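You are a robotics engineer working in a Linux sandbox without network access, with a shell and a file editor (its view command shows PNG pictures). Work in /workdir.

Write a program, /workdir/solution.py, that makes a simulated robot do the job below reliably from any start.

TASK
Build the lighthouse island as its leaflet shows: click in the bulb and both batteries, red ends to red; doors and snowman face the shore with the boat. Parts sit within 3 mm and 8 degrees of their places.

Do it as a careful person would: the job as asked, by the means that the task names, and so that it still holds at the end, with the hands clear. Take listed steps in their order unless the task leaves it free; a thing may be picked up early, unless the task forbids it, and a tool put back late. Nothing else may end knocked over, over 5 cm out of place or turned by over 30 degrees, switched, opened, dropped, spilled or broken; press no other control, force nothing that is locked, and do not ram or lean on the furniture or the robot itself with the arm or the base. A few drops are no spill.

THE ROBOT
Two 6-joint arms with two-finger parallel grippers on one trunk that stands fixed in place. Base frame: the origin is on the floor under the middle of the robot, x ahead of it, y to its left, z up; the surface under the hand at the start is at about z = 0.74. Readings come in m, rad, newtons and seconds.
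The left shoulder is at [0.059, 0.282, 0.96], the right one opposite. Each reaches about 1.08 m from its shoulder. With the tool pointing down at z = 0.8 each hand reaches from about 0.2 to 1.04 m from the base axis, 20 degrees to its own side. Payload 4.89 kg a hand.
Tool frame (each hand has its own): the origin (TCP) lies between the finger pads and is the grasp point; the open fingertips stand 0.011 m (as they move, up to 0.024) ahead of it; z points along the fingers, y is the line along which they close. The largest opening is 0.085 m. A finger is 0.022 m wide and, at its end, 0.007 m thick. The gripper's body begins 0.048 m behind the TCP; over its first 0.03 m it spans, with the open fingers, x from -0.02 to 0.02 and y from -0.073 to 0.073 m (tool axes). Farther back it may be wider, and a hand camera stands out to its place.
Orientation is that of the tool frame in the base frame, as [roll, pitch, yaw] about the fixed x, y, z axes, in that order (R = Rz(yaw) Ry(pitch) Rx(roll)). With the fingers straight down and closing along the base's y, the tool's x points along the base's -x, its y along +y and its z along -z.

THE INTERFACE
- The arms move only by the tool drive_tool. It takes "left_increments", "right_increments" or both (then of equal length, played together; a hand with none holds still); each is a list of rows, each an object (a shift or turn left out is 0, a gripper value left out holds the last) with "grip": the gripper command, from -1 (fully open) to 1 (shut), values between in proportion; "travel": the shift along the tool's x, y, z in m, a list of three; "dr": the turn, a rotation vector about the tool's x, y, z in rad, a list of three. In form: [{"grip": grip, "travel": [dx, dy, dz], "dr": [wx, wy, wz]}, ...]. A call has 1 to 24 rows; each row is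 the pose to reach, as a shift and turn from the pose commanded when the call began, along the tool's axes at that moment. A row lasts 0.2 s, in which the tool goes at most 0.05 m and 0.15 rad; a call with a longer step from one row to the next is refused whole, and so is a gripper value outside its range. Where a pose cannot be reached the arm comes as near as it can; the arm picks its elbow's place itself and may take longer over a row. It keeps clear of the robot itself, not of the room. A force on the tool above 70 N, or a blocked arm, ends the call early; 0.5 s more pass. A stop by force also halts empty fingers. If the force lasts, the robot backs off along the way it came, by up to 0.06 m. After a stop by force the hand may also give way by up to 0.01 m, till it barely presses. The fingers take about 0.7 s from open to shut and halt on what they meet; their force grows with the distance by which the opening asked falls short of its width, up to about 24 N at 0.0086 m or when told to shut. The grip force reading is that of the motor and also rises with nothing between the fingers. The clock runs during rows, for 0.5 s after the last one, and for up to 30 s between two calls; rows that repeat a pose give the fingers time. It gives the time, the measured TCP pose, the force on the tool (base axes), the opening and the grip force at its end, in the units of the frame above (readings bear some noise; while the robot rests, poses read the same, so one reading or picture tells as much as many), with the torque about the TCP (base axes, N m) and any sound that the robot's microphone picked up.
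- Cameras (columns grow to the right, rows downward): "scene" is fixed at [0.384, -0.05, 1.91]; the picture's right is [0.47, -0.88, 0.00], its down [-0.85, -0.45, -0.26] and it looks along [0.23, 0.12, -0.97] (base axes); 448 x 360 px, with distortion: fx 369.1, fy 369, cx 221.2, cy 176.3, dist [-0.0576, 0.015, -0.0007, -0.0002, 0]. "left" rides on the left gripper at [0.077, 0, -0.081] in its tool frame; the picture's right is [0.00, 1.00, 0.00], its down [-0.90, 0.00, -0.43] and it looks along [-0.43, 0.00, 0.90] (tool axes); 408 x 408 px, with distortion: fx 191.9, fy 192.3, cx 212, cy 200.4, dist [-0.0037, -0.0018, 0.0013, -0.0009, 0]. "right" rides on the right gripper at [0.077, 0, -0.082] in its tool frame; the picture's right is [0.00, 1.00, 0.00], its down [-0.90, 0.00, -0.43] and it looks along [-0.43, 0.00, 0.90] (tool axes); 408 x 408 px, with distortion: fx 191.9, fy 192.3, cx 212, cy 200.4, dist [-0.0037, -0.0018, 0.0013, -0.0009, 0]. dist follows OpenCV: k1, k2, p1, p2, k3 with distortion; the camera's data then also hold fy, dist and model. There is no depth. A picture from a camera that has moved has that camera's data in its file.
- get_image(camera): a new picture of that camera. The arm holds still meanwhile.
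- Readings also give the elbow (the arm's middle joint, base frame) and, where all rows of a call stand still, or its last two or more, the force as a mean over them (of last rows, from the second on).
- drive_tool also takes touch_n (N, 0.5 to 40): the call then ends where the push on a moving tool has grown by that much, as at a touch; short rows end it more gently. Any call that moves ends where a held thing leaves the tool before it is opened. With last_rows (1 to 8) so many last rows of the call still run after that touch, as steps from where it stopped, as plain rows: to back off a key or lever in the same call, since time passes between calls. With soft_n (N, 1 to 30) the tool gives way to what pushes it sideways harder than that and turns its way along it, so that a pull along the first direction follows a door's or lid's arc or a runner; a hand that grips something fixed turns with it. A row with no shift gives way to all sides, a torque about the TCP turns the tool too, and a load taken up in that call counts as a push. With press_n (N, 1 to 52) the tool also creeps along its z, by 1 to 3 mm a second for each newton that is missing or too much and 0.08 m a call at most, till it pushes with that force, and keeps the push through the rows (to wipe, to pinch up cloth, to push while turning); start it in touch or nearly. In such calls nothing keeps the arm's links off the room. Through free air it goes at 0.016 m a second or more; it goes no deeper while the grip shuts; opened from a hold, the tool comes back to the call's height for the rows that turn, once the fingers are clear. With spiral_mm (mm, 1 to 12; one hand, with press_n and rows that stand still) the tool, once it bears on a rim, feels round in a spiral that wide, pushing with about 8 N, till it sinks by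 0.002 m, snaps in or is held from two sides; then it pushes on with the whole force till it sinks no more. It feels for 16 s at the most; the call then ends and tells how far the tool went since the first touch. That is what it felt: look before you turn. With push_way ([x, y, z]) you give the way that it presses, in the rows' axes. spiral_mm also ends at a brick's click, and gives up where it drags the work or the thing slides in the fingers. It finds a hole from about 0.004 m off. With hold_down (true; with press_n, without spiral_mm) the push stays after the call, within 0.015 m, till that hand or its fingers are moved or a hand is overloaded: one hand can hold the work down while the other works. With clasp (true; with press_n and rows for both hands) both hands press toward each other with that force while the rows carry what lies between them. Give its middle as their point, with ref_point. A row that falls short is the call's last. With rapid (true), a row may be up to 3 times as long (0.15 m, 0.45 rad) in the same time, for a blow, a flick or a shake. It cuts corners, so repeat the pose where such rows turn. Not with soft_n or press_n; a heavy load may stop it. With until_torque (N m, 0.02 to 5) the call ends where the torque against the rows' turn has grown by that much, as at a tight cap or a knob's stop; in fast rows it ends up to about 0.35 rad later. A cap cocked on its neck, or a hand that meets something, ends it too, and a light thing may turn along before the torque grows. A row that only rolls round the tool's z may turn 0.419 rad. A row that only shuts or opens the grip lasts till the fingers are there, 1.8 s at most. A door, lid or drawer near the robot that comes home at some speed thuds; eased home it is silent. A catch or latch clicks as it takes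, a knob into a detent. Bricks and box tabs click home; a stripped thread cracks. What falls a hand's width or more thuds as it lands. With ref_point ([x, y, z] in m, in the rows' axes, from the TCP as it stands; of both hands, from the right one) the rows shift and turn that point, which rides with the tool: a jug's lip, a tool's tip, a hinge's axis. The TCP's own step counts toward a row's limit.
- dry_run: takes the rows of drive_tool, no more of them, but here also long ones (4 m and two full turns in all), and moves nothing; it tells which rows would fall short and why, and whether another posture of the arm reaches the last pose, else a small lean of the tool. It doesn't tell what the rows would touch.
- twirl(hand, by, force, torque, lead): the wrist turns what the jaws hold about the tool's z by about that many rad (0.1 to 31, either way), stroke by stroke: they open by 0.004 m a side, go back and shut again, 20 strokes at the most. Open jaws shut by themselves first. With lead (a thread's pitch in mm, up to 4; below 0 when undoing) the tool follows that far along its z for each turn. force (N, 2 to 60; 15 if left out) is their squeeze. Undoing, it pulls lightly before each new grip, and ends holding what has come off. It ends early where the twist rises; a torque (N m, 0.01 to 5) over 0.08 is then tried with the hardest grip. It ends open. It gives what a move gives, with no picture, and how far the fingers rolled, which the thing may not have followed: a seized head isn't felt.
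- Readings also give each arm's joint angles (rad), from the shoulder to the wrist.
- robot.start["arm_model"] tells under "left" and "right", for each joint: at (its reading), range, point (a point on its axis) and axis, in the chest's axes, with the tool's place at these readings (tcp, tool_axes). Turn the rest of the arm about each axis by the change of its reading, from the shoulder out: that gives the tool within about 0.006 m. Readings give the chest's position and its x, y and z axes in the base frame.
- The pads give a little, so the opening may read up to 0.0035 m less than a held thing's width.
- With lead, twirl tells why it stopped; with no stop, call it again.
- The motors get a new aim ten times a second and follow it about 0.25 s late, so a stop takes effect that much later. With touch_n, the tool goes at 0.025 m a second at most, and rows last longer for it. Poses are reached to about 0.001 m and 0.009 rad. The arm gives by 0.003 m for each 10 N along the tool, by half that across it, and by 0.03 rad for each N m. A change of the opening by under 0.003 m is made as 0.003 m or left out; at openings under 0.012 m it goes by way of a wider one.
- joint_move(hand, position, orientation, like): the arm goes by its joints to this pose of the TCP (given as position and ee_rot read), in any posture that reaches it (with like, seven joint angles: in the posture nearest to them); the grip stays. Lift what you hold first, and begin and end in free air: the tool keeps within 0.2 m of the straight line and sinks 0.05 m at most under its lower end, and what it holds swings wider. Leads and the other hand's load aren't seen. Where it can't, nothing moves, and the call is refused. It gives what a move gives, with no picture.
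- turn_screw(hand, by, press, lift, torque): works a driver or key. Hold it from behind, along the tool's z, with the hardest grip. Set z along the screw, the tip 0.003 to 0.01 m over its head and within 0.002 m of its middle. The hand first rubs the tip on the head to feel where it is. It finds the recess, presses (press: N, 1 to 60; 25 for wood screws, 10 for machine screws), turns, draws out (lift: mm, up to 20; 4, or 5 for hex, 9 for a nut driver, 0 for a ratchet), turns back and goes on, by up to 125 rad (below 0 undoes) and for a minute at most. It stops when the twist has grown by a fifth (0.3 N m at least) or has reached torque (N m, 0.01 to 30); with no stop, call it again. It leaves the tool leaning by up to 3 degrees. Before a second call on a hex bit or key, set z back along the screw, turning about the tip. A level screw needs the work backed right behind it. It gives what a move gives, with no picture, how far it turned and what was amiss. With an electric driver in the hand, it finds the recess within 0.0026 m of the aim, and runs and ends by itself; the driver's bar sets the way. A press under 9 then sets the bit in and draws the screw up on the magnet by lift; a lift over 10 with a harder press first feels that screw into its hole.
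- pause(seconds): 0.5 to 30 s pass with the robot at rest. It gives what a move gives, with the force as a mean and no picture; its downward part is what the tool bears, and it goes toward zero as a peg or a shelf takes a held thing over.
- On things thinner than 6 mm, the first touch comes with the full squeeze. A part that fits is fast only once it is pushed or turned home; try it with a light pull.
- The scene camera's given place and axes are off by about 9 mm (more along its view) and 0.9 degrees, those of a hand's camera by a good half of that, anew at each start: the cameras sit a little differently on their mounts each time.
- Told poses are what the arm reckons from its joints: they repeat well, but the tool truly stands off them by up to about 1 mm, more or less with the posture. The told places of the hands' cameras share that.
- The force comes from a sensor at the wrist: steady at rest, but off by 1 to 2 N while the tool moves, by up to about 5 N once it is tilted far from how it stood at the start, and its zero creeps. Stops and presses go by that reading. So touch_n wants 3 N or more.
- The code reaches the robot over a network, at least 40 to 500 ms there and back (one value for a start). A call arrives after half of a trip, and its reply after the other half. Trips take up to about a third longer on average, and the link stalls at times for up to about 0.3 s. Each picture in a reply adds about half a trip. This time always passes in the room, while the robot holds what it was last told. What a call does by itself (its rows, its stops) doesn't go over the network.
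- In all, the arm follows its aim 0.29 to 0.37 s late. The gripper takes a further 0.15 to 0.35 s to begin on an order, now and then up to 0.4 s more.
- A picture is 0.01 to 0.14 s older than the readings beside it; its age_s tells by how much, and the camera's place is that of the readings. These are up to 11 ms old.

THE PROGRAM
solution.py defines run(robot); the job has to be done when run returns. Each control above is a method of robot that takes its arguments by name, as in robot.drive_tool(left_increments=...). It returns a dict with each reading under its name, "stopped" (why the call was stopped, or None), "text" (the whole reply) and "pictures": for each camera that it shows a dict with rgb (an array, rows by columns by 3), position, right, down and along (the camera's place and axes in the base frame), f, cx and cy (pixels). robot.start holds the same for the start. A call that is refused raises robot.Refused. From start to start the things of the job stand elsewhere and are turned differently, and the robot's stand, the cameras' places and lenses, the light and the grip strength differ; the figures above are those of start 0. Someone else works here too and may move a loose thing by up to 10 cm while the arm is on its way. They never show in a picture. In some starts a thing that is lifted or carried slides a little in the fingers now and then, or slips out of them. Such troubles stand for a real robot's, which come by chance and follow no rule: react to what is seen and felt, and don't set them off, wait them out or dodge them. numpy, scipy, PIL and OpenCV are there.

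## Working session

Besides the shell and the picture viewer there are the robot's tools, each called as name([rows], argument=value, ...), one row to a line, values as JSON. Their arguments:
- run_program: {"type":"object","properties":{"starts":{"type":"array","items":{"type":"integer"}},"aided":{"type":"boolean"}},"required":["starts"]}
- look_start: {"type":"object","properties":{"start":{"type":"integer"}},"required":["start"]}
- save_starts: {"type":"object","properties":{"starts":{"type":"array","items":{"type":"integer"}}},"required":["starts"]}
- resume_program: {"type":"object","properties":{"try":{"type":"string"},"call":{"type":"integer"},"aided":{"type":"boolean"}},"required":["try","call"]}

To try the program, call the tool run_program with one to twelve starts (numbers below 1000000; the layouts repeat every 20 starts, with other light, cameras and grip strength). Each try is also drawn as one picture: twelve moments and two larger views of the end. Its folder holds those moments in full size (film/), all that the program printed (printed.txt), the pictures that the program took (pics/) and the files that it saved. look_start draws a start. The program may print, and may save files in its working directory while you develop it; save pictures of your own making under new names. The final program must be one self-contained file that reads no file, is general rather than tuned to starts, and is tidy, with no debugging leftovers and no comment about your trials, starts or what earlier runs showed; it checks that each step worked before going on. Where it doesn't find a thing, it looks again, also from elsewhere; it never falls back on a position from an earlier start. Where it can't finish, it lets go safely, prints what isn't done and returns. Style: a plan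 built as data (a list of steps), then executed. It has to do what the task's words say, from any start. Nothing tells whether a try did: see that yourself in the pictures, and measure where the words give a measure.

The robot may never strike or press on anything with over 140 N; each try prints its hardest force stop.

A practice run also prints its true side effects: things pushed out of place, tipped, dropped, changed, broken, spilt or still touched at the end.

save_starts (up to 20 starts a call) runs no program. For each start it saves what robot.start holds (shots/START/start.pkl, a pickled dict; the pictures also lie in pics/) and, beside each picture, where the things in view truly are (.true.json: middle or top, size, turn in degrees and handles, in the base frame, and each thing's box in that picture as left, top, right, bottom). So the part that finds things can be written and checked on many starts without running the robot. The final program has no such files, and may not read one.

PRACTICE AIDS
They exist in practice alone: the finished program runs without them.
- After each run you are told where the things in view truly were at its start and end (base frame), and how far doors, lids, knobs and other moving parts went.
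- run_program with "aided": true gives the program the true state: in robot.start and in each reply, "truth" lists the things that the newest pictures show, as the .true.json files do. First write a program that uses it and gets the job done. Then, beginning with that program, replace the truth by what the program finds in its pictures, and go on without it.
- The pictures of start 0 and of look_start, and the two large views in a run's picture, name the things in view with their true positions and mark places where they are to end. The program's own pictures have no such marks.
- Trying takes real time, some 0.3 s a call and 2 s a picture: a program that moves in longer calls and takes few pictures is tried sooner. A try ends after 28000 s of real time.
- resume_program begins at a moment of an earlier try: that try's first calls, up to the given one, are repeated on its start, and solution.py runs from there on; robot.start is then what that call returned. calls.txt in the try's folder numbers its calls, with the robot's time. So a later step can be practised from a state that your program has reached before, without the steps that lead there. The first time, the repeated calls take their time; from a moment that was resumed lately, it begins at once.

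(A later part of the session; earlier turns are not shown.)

```bash
cd /workdir && ls && cat mode.txt && cat dev_main.py && wc -l src/*.py
```

```text
P_base.pkl
P_base2.pkl
__pycache__
an1.py
an2.py
ba.py
build.sh
c1.log
c2.log
col.py
core.py
cr.py
dev.py
dev_main.py
devlog.py
dr.sh
drops.txt
e1.py
e2.py
e3.py
e4.py
e5.py
e6.py
e7.py
e8.py
ed.py
ev.sh
final.py
final_v1.py
final_v2.py
full.py
geo.py
held.py
holds_16_0.pkl
holds_16_4.pkl
isl_28_62.pkl
isl_28_63.pkl
isl_28_65.pkl
isl_28_67.pkl
isl_28_69.pkl
isl_28_70.pkl
isl_28_72.pkl
isl_28_73.pkl
lib.py
m2.py
m3.py
m4.py
m5.py
m_base.py
m_parts.py
meas.py
mkfinal.sh
mode.txt
mont.py
p66.npy
pics
rect.py
replay.py
rim.npy
runs
seg.sh
sh.py
shots
solution.py
src
src_v1
src_v2
src_v3
src_v4
start0
t1.py
t10.py
t11.py
t2.py
t20.py
t21.py
t22.pkl
t22.py
t23.py
t24.py
t25.py
t26.py
t27.py
t28.py
t29.py
t3.py
t30.py
t31.py
t32.py
t33.py
t34.py
t35.py
t36.py
t37.py
t38.py
t39.py
t4.py
t40.py
t41.py
t42.py
t43.py
t44.py
t45.py
t46.py
t47.py
t48.py
t49.py
t5.py
t50.py
t51.py
t52.py
t53.py
t54.py
t6.py
t60.py
t61.py
t62.py
t63.py
t64.py
t65.py
t66.py
t67.py
t68.py
t69.py
t7.py
t70.py
t71.py
t72.py
t73.py
t8.py
t9.py
tb.sh
tr.py
tt.sh
v
vb.py
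job 2 top tilt only=pane,snowman again=2
import sys; sys.path.insert(0,'/workdir')
import full,numpy as np
from full import *
from devlog import *
MODE=open('/workdir/mode.txt').read().split()
OPT=dict(m.split('=') for m in MODE if '=' in m)
TRUE={'widest tower ring':WIDEST,'wide tower ring':WIDE,'medium tower ring':MEDIUM,'narrow tower ring':NARROW,'narrowest tower ring':NARROWEST,'lighthouse gallery':GALLERY,'lantern pane':PANE,'lantern dome':DOME,'keeper cottage':COTTAGE,'cottage roof':ROOF,'palm trunk':TRUNK,'palm crown':CROWN,'little rowboat':BOAT,'beacon bulb':BULB,'sand snowman':SNOWMAN}
def verdict(log):
    T=[r['truth'] for n,k,r in log if r.get('truth')]
    if not T: return ''
    T=[t['things'] if isinstance(t,dict) else t for t in T]
    isl=[t for L in T for t in L if t['name']=='island base'][-1]; I=frame((*isl['centre'][:2],TABLE),yaw=isl['yaw']*DEG); out=[]
    for step in PLAN:
        seat=I@step.seat; mid=apply(seat,step.kind.mesh.middle*(step.kind is BOAT,0,1))
        for L in T[::-1]:
            C=[t for t in L if TRUE.get(t['name'],BATTERY if 'batter' in t['name'] else None) is step.kind and np.linalg.norm(t['centre']-mid)<0.014]
            if C: break
        else: out.append(step.name+' unseen'); continue
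        t=C[0]; d=(t['centre']-mid)@I[:3,:3]/MM; yaw=wrap((t['yaw']-isl['yaw'])*DEG)/DEG
        if step.kind is ROOF: yaw=(yaw+90)%180-90
        if not (step.kind.front or step.kind in (ROOF,BOAT)): yaw=0
        full.trace('TRUE',step.name,d,float(yaw),t['tilt'])
        if np.hypot(*d[:2])>2.6 or abs(d[2])>1.6 or abs(yaw)>4.5 or (t['tilt']>3 and step.kind is not BATTERY): out.append(f"{step.name} {d.round(1)} yaw {yaw:.0f} tilt {t['tilt']}")
    return 'VERDICT '+('; '.join(out) or 'ok')
def run(robot):
    robot=Logged(robot); states={}; last=[None]
    full.print=lambda *a: (full.trace('PRINT',*a), print(*a) if str(a[0]).startswith(('Not done','The light')) else None)
    def mark(b,step):
        states.setdefault(step.name,(len(robot.log)-1,dump(b))); states['@%d'%(len(robot.log)-1)]=(len(robot.log)-1,dump(b))
        if step is not last[0]: full.trace('==',step.name,len(robot.log)-1)
        last[0]=step
    aim=full.Builder.take_aim
    rng=np.random.default_rng(int(robot.start['pictures']['left']['rgb'].sum()) if 'left' in (robot.start.get('pictures') or {}) else int(time.time()))
    pool=[s.name for s in full.PLAN if 'only' not in OPT or s.name.split()[-1] in OPT['only'].split(',')]
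    todo=list(rng.choice(pool,min(int(MODE[1]),len(pool)),replace=False))*int(OPT.get('again',1))
    def dropping(b,step,route,turn):
        if step.name in todo and ('edge' in MODE or 'top' in MODE):
            todo.remove(step.name); h=route.hand; relief=b.bench.relief(); mesh=step.kind.mesh
            for _ in range(300):
                O=octagon(0.137,0.072,0.027); k=rng.integers(8); e=O[k]+rng.uniform()*(O[(k+1)%8]-O[k])
                if rng.uniform()>np.linalg.norm(O[(k+1)%8]-O[k])/0.22: continue
                e=e+rng.uniform(-0.008,0.008,2) if rng.uniform()<0.7*('edge' in MODE) else e*rng.uniform(0,0.9)
                p=apply(b.bench.island,(*e,0)); tool=h.tool
                if 'tilt' in MODE and rng.uniform()<0.6: tool=tool_pose(tool[:3,3],yaw_of(tool),lean_of(tool)+rng.uniform(-0.3,0.7))
                tool=shifted(tool,(p-apply(tool@h.load.pose,mesh.middle))*(1,1,0)); pts=apply(tool,h.cloud())
                tool=shifted(tool,(relief.depths(pts,[8])[0].max()+rng.uniform(0.012,0.03))*UP)
                if apply(tool@h.load.pose,mesh.points)[:,2].min()<SAND+0.07 and np.isfinite(h.costs(tool[None],relief,h.cloud(OPEN),0.06)[0]):
                    h.travel(tool,relief); full.trace('DROP',step.name,p)
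                    load,h.load=h.load,None
                    h.drive([h.aim,h.aim],min(load.width+0.012,full.OPEN)); h.drive(h.line(shifted(h.aim,0.03*UP))); h.load=load
                    h.set_opening(0); break
        if step.name in todo:
            todo.remove(step.name); h=route.hand; relief=b.bench.relief()
            tool=route.goal@full.inverse(h.load.pose)
            legs=h.path(h.aim,full.shifted(tool,0.05*full.UP),relief,h.cloud())
            if legs:
                rows=[h.rows(l) for l in legs]; n=len(rows[0]); rows=rows[0]+rows[1]
                k=max(n,int(n+(len(rows)-n)*rng.uniform(0.0,1.0))-3)
                full.trace('DROP',step.name,rows[k][:3,3])
                load,h.load=h.load,None
                if k>20: h.drive(rows[:k-8]); rows=rows[k-8:]; k=8
                h.drive(rows[:k+4],min(load.width+0.008,full.OPEN),k); h.load=load
                h.set_opening(0)
        return aim(b,step,route,turn)
    def studied(b,sighting,views,thing):
        states['study%d'%(len(robot.log)-1)]=(len(robot.log)-1,dump(b,(b,sighting,len(views),thing)))
    full.Builder.studied=studied
    full.Builder.mark=mark; full.Builder.take_aim=dropping
    try:
        if MODE[0]=='resume':
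            D=pickle.load(open('/workdir/runs/%s/log.pkl'%MODE[2],'rb')); b=robot.builder=undump(D['states']['@'+MODE[3]][1],robot)
            keep=[s.name for s in full.PLAN].index(' '.join(m for m in MODE[4:] if '=' not in m)); plan=full.Bench.undone
            full.Bench.undone=lambda self: [s for s in plan(self) if full.PLAN.index(s)<=keep]
            try: b.work()
            except Trouble as e: print(e); full.trace('PRINT',e)
            b.leave(); print([s.name for s in b.bench.undone()])
        else:
            full.run(robot)
            v=verdict(robot.log); print(v); full.trace(v)
        states['end']=(len(robot.log)-1,dump(robot.builder))
    except Exception as e:
        print(repr(e)); full.trace(traceback.format_exc())
    finally: robot.save(states={k:v for k,v in states.items() if v}); full.Builder.take_aim=aim
   205 src/a_geom.py
   279 src/b_parts.py
   272 src/c_view.py
   299 src/d_find.py
   324 src/e_arm.py
   203 src/f_bench.py
   642 src/g_job.py
  2224 total
```

```bash
cd /workdir && cat src/a_geom.py src/b_parts.py
```

```text
"""Builds the lighthouse island in the order of its leaflet.

The hand cameras are calibrated on the island, the parts are found by matching
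their shapes, and each is fetched, measured in the hand, set in by touch and
checked in a picture. Shapes are given in millimetres, poses in metres.
"""
from collections import Counter, namedtuple
from dataclasses import dataclass, replace
from functools import cached_property, lru_cache
from itertools import islice, product

import cv2
import numpy as np
from scipy.optimize import least_squares
from scipy.spatial.transform import Rotation

MM = 1e-3
DEG = np.pi / 180
DEGREES = np.arange(360) * DEG
UP = np.array([0.0, 0.0, 1.0])
TABLE = 0.74
SAND = TABLE + 0.024
RAISED = TABLE + 0.015
WORK_HALF_WIDTH = 0.58
TRACE = []  # dev
def trace(*a): TRACE.append(' '.join(np.array2string(np.asarray(x, float), precision=2, suppress_small=True) if isinstance(x, (np.ndarray, float, np.floating)) else str(x) for x in a))  # dev


# ---------------------------------------------------------------- poses

def unit(v):
    v = np.asarray(v, float)
    return v / np.maximum(np.linalg.norm(v, axis=-1, keepdims=True), 1e-12)


def wrap(angle):
    return (angle + np.pi) % (2 * np.pi) - np.pi


def frame(place=(0, 0, 0), axes=None, yaw=0.0):
    pose = np.eye(4)
    pose[:3, 3] = place
    c, s = np.cos(yaw), np.sin(yaw)
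    pose[:3, :3] = [[c, -s, 0], [s, c, 0], [0, 0, 1]] if axes is None else axes
    return pose


def twist(x):
    """The pose for a shift and a rotation vector."""
    return frame(x[:3], cv2.Rodrigues(np.array(x[3:6], float))[0])


def untwist(pose):
    return np.r_[pose[:3, 3], Rotation.from_matrix(pose[:3, :3]).as_rotvec()]


def inverse(pose):
    return frame(-pose[:3, :3].T @ pose[:3, 3], pose[:3, :3].T)


def apply(pose, points):
    return np.asarray(points, float) @ pose[:3, :3].T + pose[:3, 3]


def shifted(pose, by):
    return frame(pose[:3, 3] + by, pose[:3, :3])


def yaw_of(pose):
    return np.arctan2(-pose[0, 1], pose[1, 1])


def angle_between(a, b):
    return np.arccos(np.clip(unit(a) @ unit(b), -1, 1))


def gap(a, b):
    return np.linalg.norm(a[:3, 3] - b[:3, 3])


# ---------------------------------------------------------------- shapes

def skin(loops, colours):
    """A surface over anticlockwise loops of points, with a colour for each band."""
    n = len(loops[0])
    i = np.arange(n)
    j = (i + 1) % n
    if isinstance(colours, str):
        colours = [colours] * (len(loops) - 1)
    faces = [np.r_[np.c_[i, j, j + n], np.c_[i, j + n, i + n]] + k * n for k in range(len(loops) - 1)]
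    return np.concatenate(loops), np.concatenate(faces), np.repeat(colours, 2 * n)


def loft(outlines, colours):
    return skin([np.c_[xy, np.full(len(xy), z)] for xy, z in outlines], colours)


def lathe(profile, colours, n=32, at=(0, 0)):
    a = np.arange(n) * 2 * np.pi / n
    circle = np.c_[np.cos(a), np.sin(a)] * (1 + (np.pi / n) ** 2 / 3)
    return loft([(at + r * circle, z) for r, z in profile], colours)


def disc(r, z0, z1, colour, at=(0, 0), n=16):
    return lathe([(0, z0), (r, z0), (r, z1), (0, z1)], colour, n, at)


def prism(outline, z0, z1, colour):
    xy = np.array(outline, float)
    a, b = xy[1] - xy[0], xy[2] - xy[1]
    xy = xy if a[0] * b[1] > a[1] * b[0] else xy[::-1]
    middle = np.tile(xy.mean(0), (len(xy), 1))
    return loft([(middle, z0), (xy, z0), (xy, z1), (middle, z1)], colour)


def rectangle(x0, x1, y0, y1):
    return np.array([(x0, y0), (x1, y0), (x1, y1), (x0, y1)], float)


def box(x0, x1, y0, y1, z0, z1, colour):
    return prism(rectangle(x0, x1, y0, y1), z0, z1, colour)


def moved(piece, pose):
    return (apply(pose, piece[0]),) + piece[1:]


Z_TO_X = frame(axes=[[0, 0, 1], [1, 0, 0], [0, 1, 0]])


class Mesh:
    """Coloured triangles. A clear thing shows by its hoops instead: radius, height, bright (1) or dark (-1)."""

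    def __init__(self, pieces, hoops=()):
        around = np.arange(36) * 10 * DEG
        self.hoops = np.array([(r * MM * np.cos(a), r * MM * np.sin(a), z * MM, shade)
                               for r, z, shade in hoops for a in around]).reshape(-1, 4)
        self.points = np.concatenate([p[0] for p in pieces]) * MM
        starts = np.cumsum([0] + [len(p[0]) for p in pieces])
        owner = np.repeat(np.arange(len(pieces)), np.diff(starts))
        _, first, same = np.unique(np.c_[np.round(self.points * 1e6) + 0.0, owner], axis=0,
                                   return_index=True, return_inverse=True)
        faces = first[same.ravel()][np.concatenate([p[1] + s for p, s in zip(pieces, starts)])]
        a, b, c = self.points[faces.T]
        normals = np.cross(b - a, c - a)
        real = np.linalg.norm(normals, axis=1) > 1e-12
        self.faces, self.normals = faces[real], unit(normals[real])
        self.colours = np.concatenate([p[2] for p in pieces])[real]
        self.opaque = self.colours != "glass"
        sides = {}
        for k, face in enumerate(self.faces.tolist()):
            for ends in zip(face, face[1:] + face[:1]):
                sides.setdefault((min(ends), max(ends)), []).append(k)
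        self.edges = np.array(list(sides))
        self.sides = np.array([(s[0], s[-1]) for s in sides.values()])
        p, q = self.sides.T
        self.sharp = ((self.normals[p] * self.normals[q]).sum(1) < 0.8) | (self.colours[p] != self.colours[q])
        self.sharp |= p == q
        self.middle = (self.points.min(0) + self.points.max(0)) / 2
        self.radius = np.linalg.norm(self.points - self.middle, axis=1).max()

    @cached_property
    def cloud(self):
        """Points along all edges, thinned to one in 5 mm."""
        a, b = self.points[self.edges.T]
        points = np.concatenate([self.points] + [a + share * (b - a) for share in np.linspace(0, 1, 16)[1:-1]])
        return points[np.unique(np.floor(points / (5 * MM)), axis=0, return_index=True)[1]]

    @cached_property
    def coat(self):
        """Points all over the faces, less than 2 mm apart."""
        def shares(a, b):
            return np.linspace(0, 1, 2 + int(np.linalg.norm(b - a) / (1.4 * MM)))[:, None]

        points = []
        for corners in self.points[self.faces]:
            lengths = np.linalg.norm(np.roll(corners, 1, 0) - np.roll(corners, 2, 0), axis=1)
            a, b, c = corners[np.argsort(lengths)]
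            points.append((a + shares(a, b)[:, None] * (b + shares(b, c) * (c - b) - a)).reshape(-1, 3))
        return np.concatenate(points)

    def facing(self, eye):
        """Which faces the eye has the front of; glass is looked through."""
        return (((eye - self.points[self.faces[:, 0]]) * self.normals).sum(1) > 0) & self.opaque

    def cast(self, eye, rays):
        """How far each unit ray from the eye goes till it meets a face, and which."""
        front = np.flatnonzero(self.facing(eye))
        if not len(front):
            return np.full(len(rays), np.inf), np.zeros(len(rays), int)
        a, b, c = self.points[self.faces[front].T] - eye
        ab, bc, ca = (rays @ np.cross(p, q).T for p, q in ((a, b), (b, c), (c, a)))
        volume = (np.cross(a, b) * c).sum(1)
        depth = np.where((ab <= 0) & (bc <= 0) & (ca <= 0), volume / np.minimum(ab + bc + ca, -1e-15), np.inf)
        return depth.min(1), front[depth.argmin(1)]

    def hides(self, pose, eye, points):
        ways, eye = (points - eye) @ pose[:3, :3], apply(inverse(pose), eye)
        hidden = unit(ways) @ (self.middle - eye) > np.sqrt(max(((self.middle - eye) ** 2).sum() - self.radius ** 2, 0))
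        if hidden.any():
            ways = ways[hidden]
            hidden[hidden] = self.cast(eye, unit(ways))[0] < np.linalg.norm(ways, axis=1) - 0.6 * MM
        return hidden


# ---------------------------------------------------------------- the kit

def octagon(x, y, cut):
    half = np.array([(x - cut, -y), (x, cut - y), (x, y - cut), (x - cut, y)])
    return np.r_[half, -half]


def slab(rim, z0, z1, r, colour):
    """A slab whose top edge is rounded."""
    normals = unit(np.roll(rim, -1, 0) - rim)[:, ::-1] * (-1, 1)
    inward = normals + np.roll(normals, 1, 0)
    inward /= (inward * normals).sum(1, keepdims=True)
    bends = [(rim + inward * (r - r * np.cos(a)), z1 - r + r * np.sin(a)) for a in np.arange(4) * 30 * DEG]
    return loft([(rim, z0), *bends, (0 * rim, z1)], colour)


def island_mesh():
    shore = np.array([(99.5, -69), (107.9, -66), (130, -43.9), (133, -35.5),
                      (133, 40.6), (129.8, 48.7), (112.7, 65.8), (104.6, 69)])
    pieces = [slab(np.r_[shore, -shore], 13.3, 23.9, 5.6, "sand"),
              disc(23.35, 24, 29.3, "white", (-85, 18), 32), box(-13.3, 57.3, 1.75, 54.25, 24, 29.9, "dark")]
    for y in (13.5, 42.5):
        pieces += [box(48.2, 51.1, y - 4.7, y + 4.7, 30, 40.9, "red"),
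                   box(-7, -4.2, y - 4.7, y + 4.7, 30, 40.9, "white")]
        pieces += [box(13.2, 30.8, y + s * 7.5, y + s * 10.4, 30, 37.1, "dark") for s in (1, -1)]
    pieces += [disc(3.95, 24, 31.4, "sand", at) for at in ((106, 36), (100, -38), (-80, -46))]
    pieces += [box(x - 3.75, x + 3.75, -46 + s * 10.65, -46 + s * 14.35, 24, 29.2, "brown")
               for x in (4, -16) for s in (1, -1)]
    return Mesh(pieces + [box(-32.9, -29.1, -50.75, -41.25, 24, 29.2, "brown")])


def ring_mesh(r, colour):
    return Mesh([lathe([(0, 7.5), (r - 5, 7.5), (r - 5, 0), (r, 0), (r - 2.3, 26), (r - 7.7, 26), (r - 7.7, 31.8),
                        (r - 8.9, 33), (0, 33)], colour)])


def battery_mesh():
    body = lathe([(0, -24.7), (6.8, -24.7), (6.8, 10.9), (6.8, 24.5), (0, 24.5)], ["blue", "blue", "red", "red"], 20)
    return Mesh([moved(body, Z_TO_X)])


def cottage_mesh():
    outer, inner = rectangle(-39, 39, -30, 30), rectangle(-36, 36, -27, 27)
    return Mesh([loft([(inner, 0), (outer, 0), (outer, 37.6), (inner, 37.6), (inner, 0)], "mint")])


def roof_mesh():
    return Mesh([box(-35.3, 35.3, -26.4, 26.4, 0, 7.5, "white"),
                 moved(prism([(-34.2, 7.5), (34.2, 7.5), (0, 26.5)], -43, 43, "red"), Z_TO_X),
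                 box(-7.9, 7.9, -7.9, 7.9, 22, 43.3, "white")])


def gallery_mesh():
    return Mesh([lathe([(0, 7.5), (13, 7.5), (13, 0), (18, 0), (26.9, 8), (26.9, 12), (20.6, 12), (20.6, 16.6),
                        (17.4, 16.6), (17.4, 12), (0, 12)], "dark"),
                 lathe([(0, 12), (3.4, 12), (3.4, 18.8), (2.4, 19.8), (0, 19.8)], "yellow", 12),
                 lathe([(25.1, 19.7), (26.5, 19.7), (26.5, 21.1), (25.1, 21.1), (25.1, 19.7)], "glass")])


def bulb_mesh():
    return Mesh([lathe([(0, 0), (6.4, 0), (6.4, 11.2), (5.7, 11.21), (7.2, 15.2), (6.1, 21.1), (2, 25.2), (0, 25.2)],
                       ["green"] * 3 + ["yellow"] * 4, 20)])


def pane_mesh():
    return Mesh([lathe([(14.3, 0), (17, 0), (17, 36), (14.3, 36), (14.3, 0)], "glass")],
                [(16.1, 0.4, 1), (16, 7, -1), (16, 27.2, -1), (15.6, 36.1, 1)])


def dome_mesh():
    return Mesh([lathe([(0, 0), (13.3, 0), (13.3, 6.7), (19.9, 6.7), (19.9, 9.7), (14.2, 16), (5.9, 20.5),
                        (5.9, 29.2), (3, 34), (0, 34)], "red")])


def trunk_mesh():
    return Mesh([lathe([(0, 0), (12, 0), (6.7, 14), (6.1, 63.8), (4, 63.8), (4, 71.6), (3, 72.6), (0, 72.6)],
                       "brown", 20)])


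def crown_mesh():
    stations = ((7.5, 2.6, 12.2), (11.9, 5.1, 14.9), (21.2, 5.4, 11.3), (28.7, 0.5, 1.3))
    leaf = skin([np.array([(r, -w, z - 0.6), (r, w, z - 0.6), (r, w, z), (r, -w, z)]) for r, w, z in stations],
                "green")
    stem = lathe([(0, 0), (8.1, 0), (8.1, 10.6), (6.7, 11.6), (6.6, 25.6), (2.8, 28.8), (0, 28.8)], "green", 16)
    return Mesh([moved(leaf, frame(yaw=k * 2 * np.pi / 7)) for k in range(7)] + [stem])


def snowman_mesh():
    return Mesh([lathe([(0, 0), (12, 0), (14, 6.7), (12.1, 14.8), (6.9, 18.9), (9.7, 23.3), (9.5, 27.1), (8.6, 30.4),
                        (5.7, 34.1), (6.8, 36.7), (6.8, 41.1), (6.9, 43.7), (5.9, 43.7), (1.2, 51.5), (1.8, 53),
                        (0, 54.6)], ["sand"] * 10 + ["white", "white", "red", "white", "white"], 20)])


def boat_mesh():
    def deck(k):
        return np.array([(k - 30, k - 11.9), (9.1 - 0.3 * k, k - 13.9), (31.3 - 2 * k, 0),
                         (9.1 - 0.3 * k, 13.9 - k), (k - 30, 11.9 - k)])
    keel = np.array([(-26.3, -8.7), (8.3, -8.7), (20.5, 0), (8.3, 8.7), (-26.3, 8.7)])
    hull = loft([(0 * keel, 0), (keel, 0), (deck(0.5), 13.9), (deck(0), 15.4), (deck(1.4), 15.4), (0 * keel, 15.4)],
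                ["navy", "navy", "white", "white", "navy"])
    return Mesh([hull, box(-3.8, 7.9, -4.9, 4.9, 15.4, 21.5, "green"), box(-21, -7.1, -6.6, 6.6, 15.4, 25.3, "red")])


@dataclass(frozen=True)
class Grip:
    """Fingers across `width` with their ends at `tips` or `past` beyond, no corner of them under `floor`.

    They may close by `give` further. Only a final grip serves to set the part in; the others to put it down better."""
    width: float
    tips: tuple
    floor: float
    yaws: tuple = tuple(range(0, 360, 15))
    leans: tuple = (0, 10, -10, 20, -20, 30, -30)
    final: bool = True
    past: float = 0
    give: float = 4


@dataclass(frozen=True, eq=False)
class Rest:
    """A way to lie on the table: the grips there, the part's pose over its spot, and its symmetry seen from above.

    A part that has fallen over is let go in one of the `onward` poses, which are more upright, the best first.
    Sightings are weighed by `credit`: less for an unusual rest, more for one that shows faintly."""
    grips: tuple
    pose: np.ndarray
    turns: int
    onward: tuple = ()
    credit: float = 1

    @property
    def finals(self):
        return [grip for grip in self.grips if grip.final]


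@dataclass(frozen=True)
class Front:
    """Marks on a part's -y side (radius, height, bearing, angle to the plain wall beside) and their contrast.

    They count as found when they show with the share `sure` of that contrast."""
    marks: tuple
    tone: int
    contrast: float
    sure: float


@dataclass(frozen=True, eq=False)
class Kind:
    """A sort of part, its usual rest first. Its shape is the same after 1 / `symmetry` of a turn, or any turn for 0."""
    name: str
    mesh: Mesh
    colour: str
    symmetry: int
    rests: tuple
    front: Front = None

    @property
    def upright(self):
        return next(rest for rest in self.rests if rest.pose[2, 2] > 0.99)

    def colour_at(self, height):
        """The colour that tells it when it lies so high. Up on the sand, a thing of sand is told by its red."""
        return "red" if self.colour == "sand" and height > RAISED else self.colour

    @property
    def alike(self):
        """After which whole degrees of turn its shape is the same."""
        return np.arange(360) % (360 // (self.symmetry or 360)) == 0


def tilted(mesh, tilt, spin):
    """The pose over its spot of a part that is turned by `spin` and has its top tilted toward +x."""
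    pose = twist((0, 0, 0, 0, tilt * DEG, 0)) @ frame(yaw=spin * DEG)
    x, _, z = apply(pose, mesh.points).T
    return shifted(pose, (-(x.min() + x.max()) / 2, 0, -z.min()))


def by_the_ends(length, give=4):
    """Grips on the ends of a lying part, off its middle so that it may lie against something."""
    return [Grip(length, (0, y, 2), 1.5, CROSSWISE, final=False, give=give) for y in (6, -6)]


def fallen_rest(mesh, tilt, onward, width, height, spin=0, credit=0.8, give=4):
    """A fallen part is taken across `width`, at `height` from its foot, and turned about the closing line.

    Where that cannot be done, it is first moved by its other sides."""
    pose = tilted(mesh, tilt, spin)
    grips = (Grip(width, tuple(apply(pose, height * MM * UP) / MM), 1.2, ENDWISE,
                  (0, 15, -15, 30, -30, 40, -42, -52, -60), False, 6, give),
             *by_the_ends(np.ptp(apply(pose, mesh.points)[:, 0]) / MM, give=8))
    onward = tuple(shifted(tilted(mesh, lesser, spin), 4 * MM * UP) for lesser in onward)
    return Rest(grips, pose, int(tilt < 180), onward, credit)


def with_far(*grips):
    """The grips, and each once more with the leans that fetch a part from the end of the arm's reach."""
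    return *grips, *(replace(grip, leans=(30, -30, 42, -42), final=False) for grip in grips)


def standing(name, mesh, colour, symmetry, *grips, front=None, falls=()):
    rests = Rest(with_far(*grips), np.eye(4), symmetry), *(fallen_rest(mesh, *fall) for fall in falls)
    return Kind(name, mesh, colour, symmetry, rests, front)


def ring(name, r, colour, front=None):
    tilts = [(95, (0, 15, 30)), (180, (95, 85))] + [(132, (30, 95))] * (r < 21)
    return standing(name, ring_mesh(r, colour), colour, 0, Grip(2 * r - 1.8, (0, 0, 8), 3), front=front,
                    falls=[(*tilt, 2 * r - 1.8, 14) for tilt in tilts])


ENDWISE, CROSSWISE = (0, 180), (90, 270)
LEAFLET = Mesh([loft([(rectangle(x, x + 3, -214, 214), 5 + 1.555 * x) for x in (0, 172)], "white")])
SEA = Mesh([slab(octagon(139.4, 74.3, 26), 0.3, 12.5, 9, "blue")])
ISLAND = standing("island", island_mesh(), "sand", 1)
BATTERY = Kind("battery", battery_mesh(), "red", 1, (
    Rest(with_far(Grip(13.7, (0, 0, 3.5), 1.5, ENDWISE), *by_the_ends(49.2)), frame((0, 0, 6.85 * MM)), 1),))
COTTAGE = standing("cottage", cottage_mesh(), "mint", 2, Grip(60, (0, 0, 20), 10, ENDWISE),
                   Grip(78, (0, 0, 20), 10, CROSSWISE, final=False),
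                   front=Front(((30.3, 8, 0, 24), (30.3, 14, 0, 24), (30.3, 25, 0, 24)), 1, 0.7, 0.5))
ROOF = standing("roof", roof_mesh(), "red", 2, Grip(15.8, (0, 0, 26), 23.5, ENDWISE),
                Grip(15.8, (0, 0, 28.5), 24, CROSSWISE))
WIDEST = ring("widest ring", 29, "red",
              Front(tuple((29.3, z, bearing, 22) for z in (8, 14) for bearing in (-6, 0, 6)), 1, -0.6, 0.55))
WIDE = ring("wide ring", 26.8, "white")
MEDIUM = ring("medium ring", 24.6, "red")
NARROW = ring("narrow ring", 22.4, "white")
NARROWEST = ring("narrowest ring", 20.2, "red")
GALLERY = standing("gallery", gallery_mesh(), "dark", 0, Grip(53.6, (0, 0, 4), 2), falls=[(180, (55, 70), 53.6, 10)])
BULB = Kind("bulb", bulb_mesh(), "yellow", 0, (
    Rest((Grip(14, (7.6, 0, 1.1), 1.1, (180,), (0, 5)), Grip(14, (5, 0, 3.3), 1, (180,), (12,)),
          *with_far(Grip(14, (2.6, 0, 1.5), 1.2, ENDWISE, (0, 10, -10), False), *by_the_ends(25.2))),
         frame((-12.6 * MM, 0, 7 * MM)) @ Z_TO_X, 1),
    Rest((Grip(14, (0, 0, 10), 9.5, leans=(0,)),), np.eye(4), 0, credit=0.8)))
PANE = standing("pane", pane_mesh(), "glass", 0, Grip(33, (0, 0, 15), 12), falls=[(90, (0, 12), 33, 22)])
DOME = standing("dome", dome_mesh(), "red", 0, Grip(11.5, (0, 0, 21.5), 18.5), falls=[(124, (15, 30), 39.5, 9)])
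TRUNK = standing("palm trunk", trunk_mesh(), "brown", 0, Grip(13, (0, 0, 42), 30), falls=[(95, (0, 8), 13, 42)])
CROWN = standing("palm crown", crown_mesh(), "green", 7, Grip(14, (0, 0, 17), 16),
                 falls=[(136, (25, 40), 55, 4, 180 / 7, 0.8, 14)])
SNOWMAN = standing("snowman", snowman_mesh(), "sand", 0, Grip(18.4, (0, 0, 21), 17.5),
                   falls=[(100, (0, 10), 18.4, 29)],
                   front=Front(((13.2, 11.5, 0, 15), (9.9, 25.3, 0, 20), (6.9, 38.3, 22, 26), (6.9, 38.3, -22, 26)),
                               0, -0.3, 0.75))
BOAT = standing("boat", boat_mesh(), "red", 1, Grip(25.2, (-9, 0, 6.5), 6, ENDWISE),
                Grip(59, (0, 0, 8), 3, CROSSWISE, final=False),
                falls=[(*tilt, 60, 12, spin, 1.1) for tilt in ((72, (0, 15)), (120, (15, 72))) for spin in (90, -90)]
                + [(166, (60, 75), 26, 14, 0, 1.1)])


# ---------------------------------------------------------------- the hand

LENS = twist([0.077, 0, -0.0812, 0, -0.4446, 0]) @ frame(yaw=90 * DEG)
OPEN = 0.0853


def tip_length(opening):
    """How far the fingertips stand ahead of the TCP; they swing on links."""
    return np.sqrt(0.0575 ** 2 - (opening / 2 - 0.0057) ** 2) - 0.033


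@lru_cache(maxsize=None)
def gripper_mesh(opening_mm):
    """The gripper as it hides things from its camera, with a small margin."""
    h, t = opening_mm / 2, tip_length(opening_mm * MM) / MM
    links = ((11.5, [(h - 0.6, t + 0.5), (h - 0.6, t - 38), (h + 8.5, t - 38), (h + 8.5, t + 0.5)]),
             (8, [(h + 7, t - 2), (h + 7, t - 38), (h + 16, t - 38), (h + 14.5, t - 12)]),
             (14, [(h + 1, t - 37), (h + 1, t - 50), (h + 26, t - 58), (h + 32, t - 47), (h + 15, t - 35)]),
             (19.5, [(h + 1, t - 43), (5, -75), (21, -84), (h + 15, t - 46)]),
             (12, [(h + 17, t - 52), (53, -82), (70, -78), (h + 33, t - 49)]))
    fingers = [moved(prism(np.array(outline) * (s, 1), -half, half, "dark"), Z_TO_X)
               for half, outline in links for s in (1, -1)]
    return Mesh(fingers + [box(-16, 16, -22, 22, -75, -48, "dark"), box(-30, 30, -45, 45, -75, -62, "dark")])


@lru_cache(maxsize=None)
def hand_cloud(opening_mm):
    """Points all over the gripper, its camera and its stem, in the tool frame."""
    rest = Mesh([disc(39, -200, -66, "dark", n=10), disc(56, -110, -82, "dark", n=12),
                 box(60, 102, -16, 16, -116, -72, "dark"), box(35, 85, -10, 10, -135, -95, "dark")])
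    return np.r_[gripper_mesh(opening_mm).cloud, rest.cloud]
```

```bash
cd /workdir && cat src/c_view.py
```

```text
# ---------------------------------------------------------------- pictures

# Brightness, red to green and blue to green, as logarithms relative to the table's: middles and spreads.
COLOURS = {
    "table": ((-0.1, 0.0, 0.0), (0.4, 0.035, 0.03)),
    "glass": ((0.1, 0.0, -0.02), (0.3, 0.04, 0.03)),
    "white": ((0.2, 0.15, -0.09), (0.3, 0.045, 0.035)),
    "dark": ((-0.8, 0.14, -0.07), (0.35, 0.05, 0.04)),
    "sand": ((-0.15, 0.26, -0.33), (0.3, 0.05, 0.06)),
    "brown": ((-0.6, 0.39, -0.37), (0.3, 0.07, 0.09)),
    "red": ((-0.5, 0.85, -0.08), (0.45, 0.25, 0.08)),
    "green": ((-0.65, -0.35, -0.33), (0.4, 0.13, 0.1)),
    "yellow": ((-0.25, 0.33, -0.78), (0.3, 0.07, 0.2)),
    "mint": ((-0.1, -0.11, -0.08), (0.4, 0.045, 0.03)),
    "navy": ((-0.8, 0.05, 0.05), (0.3, 0.08, 0.06)),
    "blue": ((-0.75, -0.22, 0.08), (0.3, 0.08, 0.04)),
}
CHANNEL = {name: k for k, name in enumerate(COLOURS)}
Outline = namedtuple("Outline", "points pixels normals weight telling shade")


class View:
    """One picture of a hand camera, with the camera's true place."""

    def __init__(self, picture, mount, opening, tint=None):
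        self.rgb = picture["rgb"].astype(np.float32)
        self.size = np.array(self.rgb.shape[1::-1])
        self.focal = np.array([picture["f"], picture.get("fy", picture["f"])])
        self.centre = np.array([picture["cx"], picture["cy"]])
        self.distortion = np.array(picture.get("dist", np.zeros(5)), float)
        axes = np.array([picture["right"], picture["down"], picture["along"]]).T
        self.told = frame(picture["position"], Rotation.from_matrix(axes).as_matrix())
        self.tool = self.told @ inverse(LENS)
        self.opening = opening
        self.mount(mount)
        self.tint = self.table_tint() if tint is None else tint

    def mount(self, offset):
        self.pose = self.told @ offset
        self.eye = self.pose[:3, 3]
        gripper = gripper_mesh(round(self.opening / MM))
        self.free = np.pad(np.ones(self.size[::-1] - 6, bool), 3)
        self.ignore(gripper, self.tool, gripper.colours)

    def ignore(self, mesh, pose, colours):
        """Leaves out the pixels on those faces of the mesh that have one of the colours."""
        covered = np.zeros(self.free.shape, np.uint8)
        for face in self.pixels(apply(pose, mesh.points))[mesh.faces[np.isin(mesh.colours, colours)]]:
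            cv2.fillConvexPoly(covered, np.round(face).astype(np.int32), 1)
        self.free &= cv2.dilate(covered, np.ones((5, 5))) == 0

    def table_tint(self):
        ground = np.mgrid[-0.2:0.2:0.005, -0.2:0.2:0.005, 0:1].reshape(3, -1).T + (*self.eye[:2], TABLE)
        logs = np.log(self.rgb[self.cells(self.pixels(ground[self.sees(ground)]))] + 8)
        return np.median(logs[logs[:, 2] - logs[:, 0] > 0.5 * np.percentile(logs[:, 2] - logs[:, 0], 90)], axis=0)

    @cached_property
    def tones(self):
        logs = np.log(cv2.GaussianBlur(self.rgb, (3, 3), 0.6) + 8) - self.tint
        return np.dstack([logs.mean(2), logs[..., 0] - logs[..., 1], logs[..., 2] - logs[..., 1]])

    @cached_property
    def shares(self):
        """For each pixel, how much it is of each colour."""
        like = np.dstack([np.exp(-0.5 * (((self.tones - middle) / spread) ** 2).sum(2))
                          for middle, spread in COLOURS.values()])
        return like / (like[..., CHANNEL["glass"] + 1:].sum(2) + like[..., :2].max(2) + 0.01)[..., None]

    @cached_property
    def plain(self):
        """Which pixels have the table's hue."""
        return np.abs(self.tones[..., 1:]).max(2) < 0.09

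    @cached_property
    def lines(self):
        """Thin bright (up to 1) and dark (down to -1) lines on glass: over the table, and over the sand."""
        light, hue, sand = self.tones[..., 0].astype(np.float32), self.tones[..., 1:], np.array(COLOURS["sand"][0][1:])
        sandy = np.clip(hue @ sand / (sand @ sand), 0, 0.5)[..., None] * sand
        pale = (abs(hue - sandy).max(2) < 0.07) & (light > -0.5)
        lines = np.clip((light - cv2.GaussianBlur(light, (0, 0), 1.8)) / 0.025, -1, 1)
        return (lines * cv2.erode((self.plain & self.free).astype(np.uint8), np.ones((3, 3))),
                lines * self.free * np.minimum(2 * cv2.blur(pale.astype(np.float32), (5, 5)), 1))

    def ridges(self, height):
        """The lines on glass that lies so high."""
        return self.lines[int(height > RAISED)]

    @cached_property
    def slopes(self):
        """The products of the colours' slopes across and down, evened out between faint and strong edges."""
        soft = cv2.GaussianBlur(self.rgb, (0, 0), 0.8)
        across, down = (cv2.Sobel(soft, cv2.CV_32F, *order) / 8 for order in ((1, 0), (0, 1)))
        products = np.dstack([(across * across).mean(2), 2 * (across * down).mean(2), (down * down).mean(2)])
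        return products / (cv2.dilate(products[..., 0] + products[..., 2], np.ones((5, 5))) + 4)[..., None]

    def pixels(self, points):
        q = (points - self.eye) @ self.pose[:3, :3]
        x, y = (np.clip(q[..., k] / np.maximum(q[..., 2], MM), -2.5, 2.5) for k in (0, 1))
        k1, k2, p1, p2, k3 = self.distortion
        r = x * x + y * y
        gain = 1 + r * (k1 + r * (k2 + r * k3))
        return np.stack([x * gain + 2 * p1 * x * y + p2 * (r + 2 * x * x),
                         y * gain + 2 * p2 * x * y + p1 * (r + 2 * y * y)], -1) * self.focal + self.centre

    def rays(self, pixels):
        flat = (np.asarray(pixels, float) - self.centre) / self.focal
        true = cv2.undistortPoints(flat.reshape(-1, 1, 2), np.eye(3), self.distortion)[:, 0]
        return unit(np.c_[true, np.ones(len(true))] @ self.pose[:3, :3].T)

    def on_level(self, pixels, z):
        rays = self.rays(pixels)
        return self.eye + rays * (z - self.eye[2]) / np.minimum(rays[:, 2:], -0.01)

    def cells(self, pixels):
        u, v = np.moveaxis(np.clip(np.round(pixels), 0, self.size - 1).astype(int), -1, 0)
        return v, u

    def sample(self, pixels):
        pixels = pixels.astype(np.float32)
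        return cv2.remap(self.rgb, pixels[..., 0], pixels[..., 1], cv2.INTER_CUBIC, borderMode=cv2.BORDER_REPLICATE)

    def sees(self, points, covers=()):
        seen = self.free[self.cells(self.pixels(points))]
        for mesh, pose in covers:
            seen[seen] = ~mesh.hides(pose, self.eye, points[seen])
        return seen

    def outline(self, mesh, pose, covers=(), spacing=2.5):
        """Points on what shows of the mesh's edges or hoops."""
        if len(mesh.hoops):
            points, shade = mesh.hoops[:, :3], mesh.hoops[:, 3]
            way = self.pixels(apply(pose, points + 0.01 * np.cross(UP, points))) - self.pixels(apply(pose, points))
            weight = telling = np.ones(len(points))
        else:
            first, second = mesh.facing(apply(inverse(pose), self.eye))[mesh.sides.T]
            shown = np.flatnonzero((first != second) | (mesh.sharp & first))
            start, end = self.pixels(apply(pose, mesh.points))[mesh.edges[shown].T]
            length = np.linalg.norm(end - start, axis=1)
            count = np.where(length < 0.5, 0, np.maximum(1, np.round(length / spacing))).astype(int)
            edge = np.repeat(np.arange(len(shown)), count)
            share = ((np.arange(len(edge)) - (np.cumsum(count) - count)[edge] + 0.5) / count[edge])[:, None]
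            a, b = mesh.points[mesh.edges[shown[edge]].T]
            points, way, shade = a + share * (b - a), (end - start)[edge], np.zeros(len(edge))
            weight = length[edge] / count[edge] / spacing
            telling = np.where((first != second)[shown[edge]] & self.rim(mesh, pose, points, way), 1, 0.3)
        seen = self.sees(apply(pose, points), [(mesh, pose), *covers])
        return Outline(points[seen], self.pixels(apply(pose, points[seen])), unit(way)[seen, ::-1] * (1, -1),
                       weight[seen], telling[seen], shade[seen])

    def rim(self, mesh, pose, points, ways):
        """Which points of an outline have the background on one side."""
        if not len(points):
            return np.zeros(0, bool)
        beside = self.pixels(apply(pose, points)) + np.array([1, -1])[:, None, None] * unit(ways)[:, ::-1] * (1, -1)
        depths = mesh.cast(apply(inverse(pose), self.eye), self.rays(beside.reshape(-1, 2)) @ pose[:3, :3])[0]
        return np.isinf(depths).reshape(2, -1).any(0)

    def snap(self, outline, reach):
        """The offset to the likeliest edge or line along each normal, and its contrast."""
        steps = np.arange(-reach - 2, reach + 2.01, 0.5)
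        line = outline.pixels[:, None] + steps[:, None] * outline.normals[:, None]
        along = (outline.normals[:, ::-1] * (1, -1))[:, None]
        profile = sum(self.sample(line + k * along) for k in (-1, 0, 1)) / 3
        slope = np.linalg.norm(profile[:, 4:-2] - profile[:, 2:-4], axis=2) / np.sqrt(3)
        ridge = (2 * profile[:, 3:-3] - profile[:, 6:] - profile[:, :-6]).mean(2)
        signal = np.where(outline.shade[:, None], np.maximum(ridge * outline.shade[:, None], 0), slope)
        before, here, after, steps = signal[:, :-2], signal[:, 1:-1], signal[:, 2:], steps[4:-4]
        merit = np.where((here >= before) & (here > after), np.sqrt(here) * np.exp(-1.4 * (steps / reach) ** 2), 0)
        best = np.arange(len(line)), merit.argmax(1)
        bend = np.minimum(before[best] - 2 * here[best] + after[best], -1e-6)
        found = merit[best] > 0
        return found * (steps[best[1]] + 0.25 * (before[best] - after[best]) / bend), found * here[best]

    def agreement(self, outline):
        if not len(outline.points):
            return 0.0
        offset, contrast = self.snap(outline, 2.5)
        weight = outline.weight * outline.telling
        return weight @ (np.exp(-(offset / 0.9) ** 2) * np.clip((contrast - 1.5) / 4, 0, 1)) / (weight.sum() + 2)

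    def traced(self, mesh, pose):
        """The outline moved onto the picture's edges; a thing that keeps its place in the hand keeps them."""
        outline = self.outline(mesh, pose)
        if not len(outline.points):
            return outline
        offset, contrast = self.snap(outline, 2.5)
        return outline._replace(pixels=outline.pixels + offset[:, None] * outline.normals,
                                weight=outline.weight * np.clip((contrast - 1.5) / 4, 0, 1))


def fit_edges(sights, spread, reaches):
    """Finds the numbers x, each about zero with its spread, that lay meshes on the edges in pictures.

    A sight is (view, mesh, covers, place), where place(x) gives the mesh's pose."""
    spread = np.asarray(spread, float)
    basis = np.diag(spread)[spread > 0]
    x = np.zeros(len(basis))
    for reach in reaches:
        misses, slopes, weights = [], [], []
        for view, mesh, covers, place in sights:
            outline = view.outline(mesh, place(x @ basis), covers)
            if len(outline.points):
                offset, contrast = view.snap(outline, reach)
                nudged = np.array([apply(place(x @ basis + 0.01 * b), outline.points) for b in basis])
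                slopes.append(((view.pixels(nudged) - outline.pixels) * outline.normals).sum(2).T / 0.01)
                misses.append(offset)
                weights.append(outline.weight * np.clip((contrast - 2.5) / 8, 0, 1))
        if not misses:
            break
        miss, slope, weight = np.concatenate(misses), np.concatenate(slopes), np.concatenate(weights)
        step = np.zeros(len(x))
        for scale in (1, 0.5, 0.3, 0.3, 0.3):
            trust = weight / (1 + ((slope @ step - miss) / (scale * reach)) ** 2) ** 2
            step = np.linalg.solve(slope.T @ (slope * trust[:, None]) + np.eye(len(x)), slope.T @ (trust * miss) - x)
        x += step
    return x @ basis


def refine(mesh, pose, views, spread, covers=(), reaches=(4, 3, 2, 1.5), pivot=None):
    """The pose fitted to the pictures; it shifts and turns along the pivot's axes."""
    pivot = frame(pose[:3, 3]) if pivot is None else pivot
    rest = inverse(pivot) @ pose

    def place(x):
        return pivot @ twist(x) @ rest

    return place(fit_edges([(view, mesh, covers, place) for view in views], spread, reaches))


def support(view, mesh, pose, covers=()):
    """How well the mesh's silhouette lies on edges of the picture, from 0 to 1."""
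    return view.agreement(view.outline(mesh, pose, covers))


def firm_support(view, mesh, pose, covers=()):
    """The lesser support of the edges that run along the mesh and across it; a shift either way shows in it."""
    outline = view.outline(mesh, pose, covers)
    along = unit(view.pixels(apply(pose, outline.points + (MM, 0, 0))) - outline.pixels)
    across = abs((along * outline.normals).sum(1)) > 0.5
    return min(view.agreement(outline._replace(weight=outline.weight * chosen)) for chosen in (across, ~across))


def edge_match(view, outline, poses):
    """For each pose, how well the outline's points then lie on edges that run their way."""
    cells = view.cells(view.pixels(outline.points @ poses[:, :3, :3].transpose(0, 2, 1) + poses[:, None, :3, 3]))
    x, y = outline.normals.T
    edge = (view.slopes[cells] * np.c_[x * x, x * y, y * y]).sum(2)
    weight = outline.weight * outline.telling
    return (np.where(outline.shade, view.ridges(TABLE)[cells] * outline.shade, edge) * view.free[cells]) @ weight / (
        weight.sum() + 2)


def locate(view, mesh, pose, pivot, ranges, covers=(), tries=3):
    """The likeliest poses, refined, within ranges of shift and turn along the pivot's axes."""
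    ranges, rest = np.array(ranges, float), inverse(pivot) @ pose
    pitch = max(gap(view.pose, pose) / view.focal[0], ranges[:3].max() / 12)
    size = np.linalg.norm(apply(rest, mesh.points), axis=1).max()
    counts = np.ceil(ranges / np.repeat((pitch, 2 * pitch / size), 3)).astype(int)
    steps = [np.linspace(-r, r, 2 * count + 1) for r, count in zip(ranges, counts)]
    shifts = np.array([frame(shift) for shift in product(*steps[:3])])
    found = []
    for turn in product(*steps[3:]):
        turned = twist((0, 0, 0, *turn)) @ rest
        poses = pivot @ shifts @ turned
        scores = edge_match(view, view.outline(mesh, pivot @ turned, covers, 4), poses)
        found += [(scores[k], poses[k]) for k in np.argsort(-scores)[:20]]
    best = []
    for _, pose in sorted(found, key=lambda f: -f[0]):
        if len(best) < tries and all(abs(untwist(inverse(other) @ pose) * np.repeat((1, size), 3)).max() > 2.5 * pitch
                                     for other in best):
            best.append(pose)
    return [refine(mesh, pose, [view], ranges / 2, covers, (2.5, 2, 1.5), pivot) for pose in best]
```

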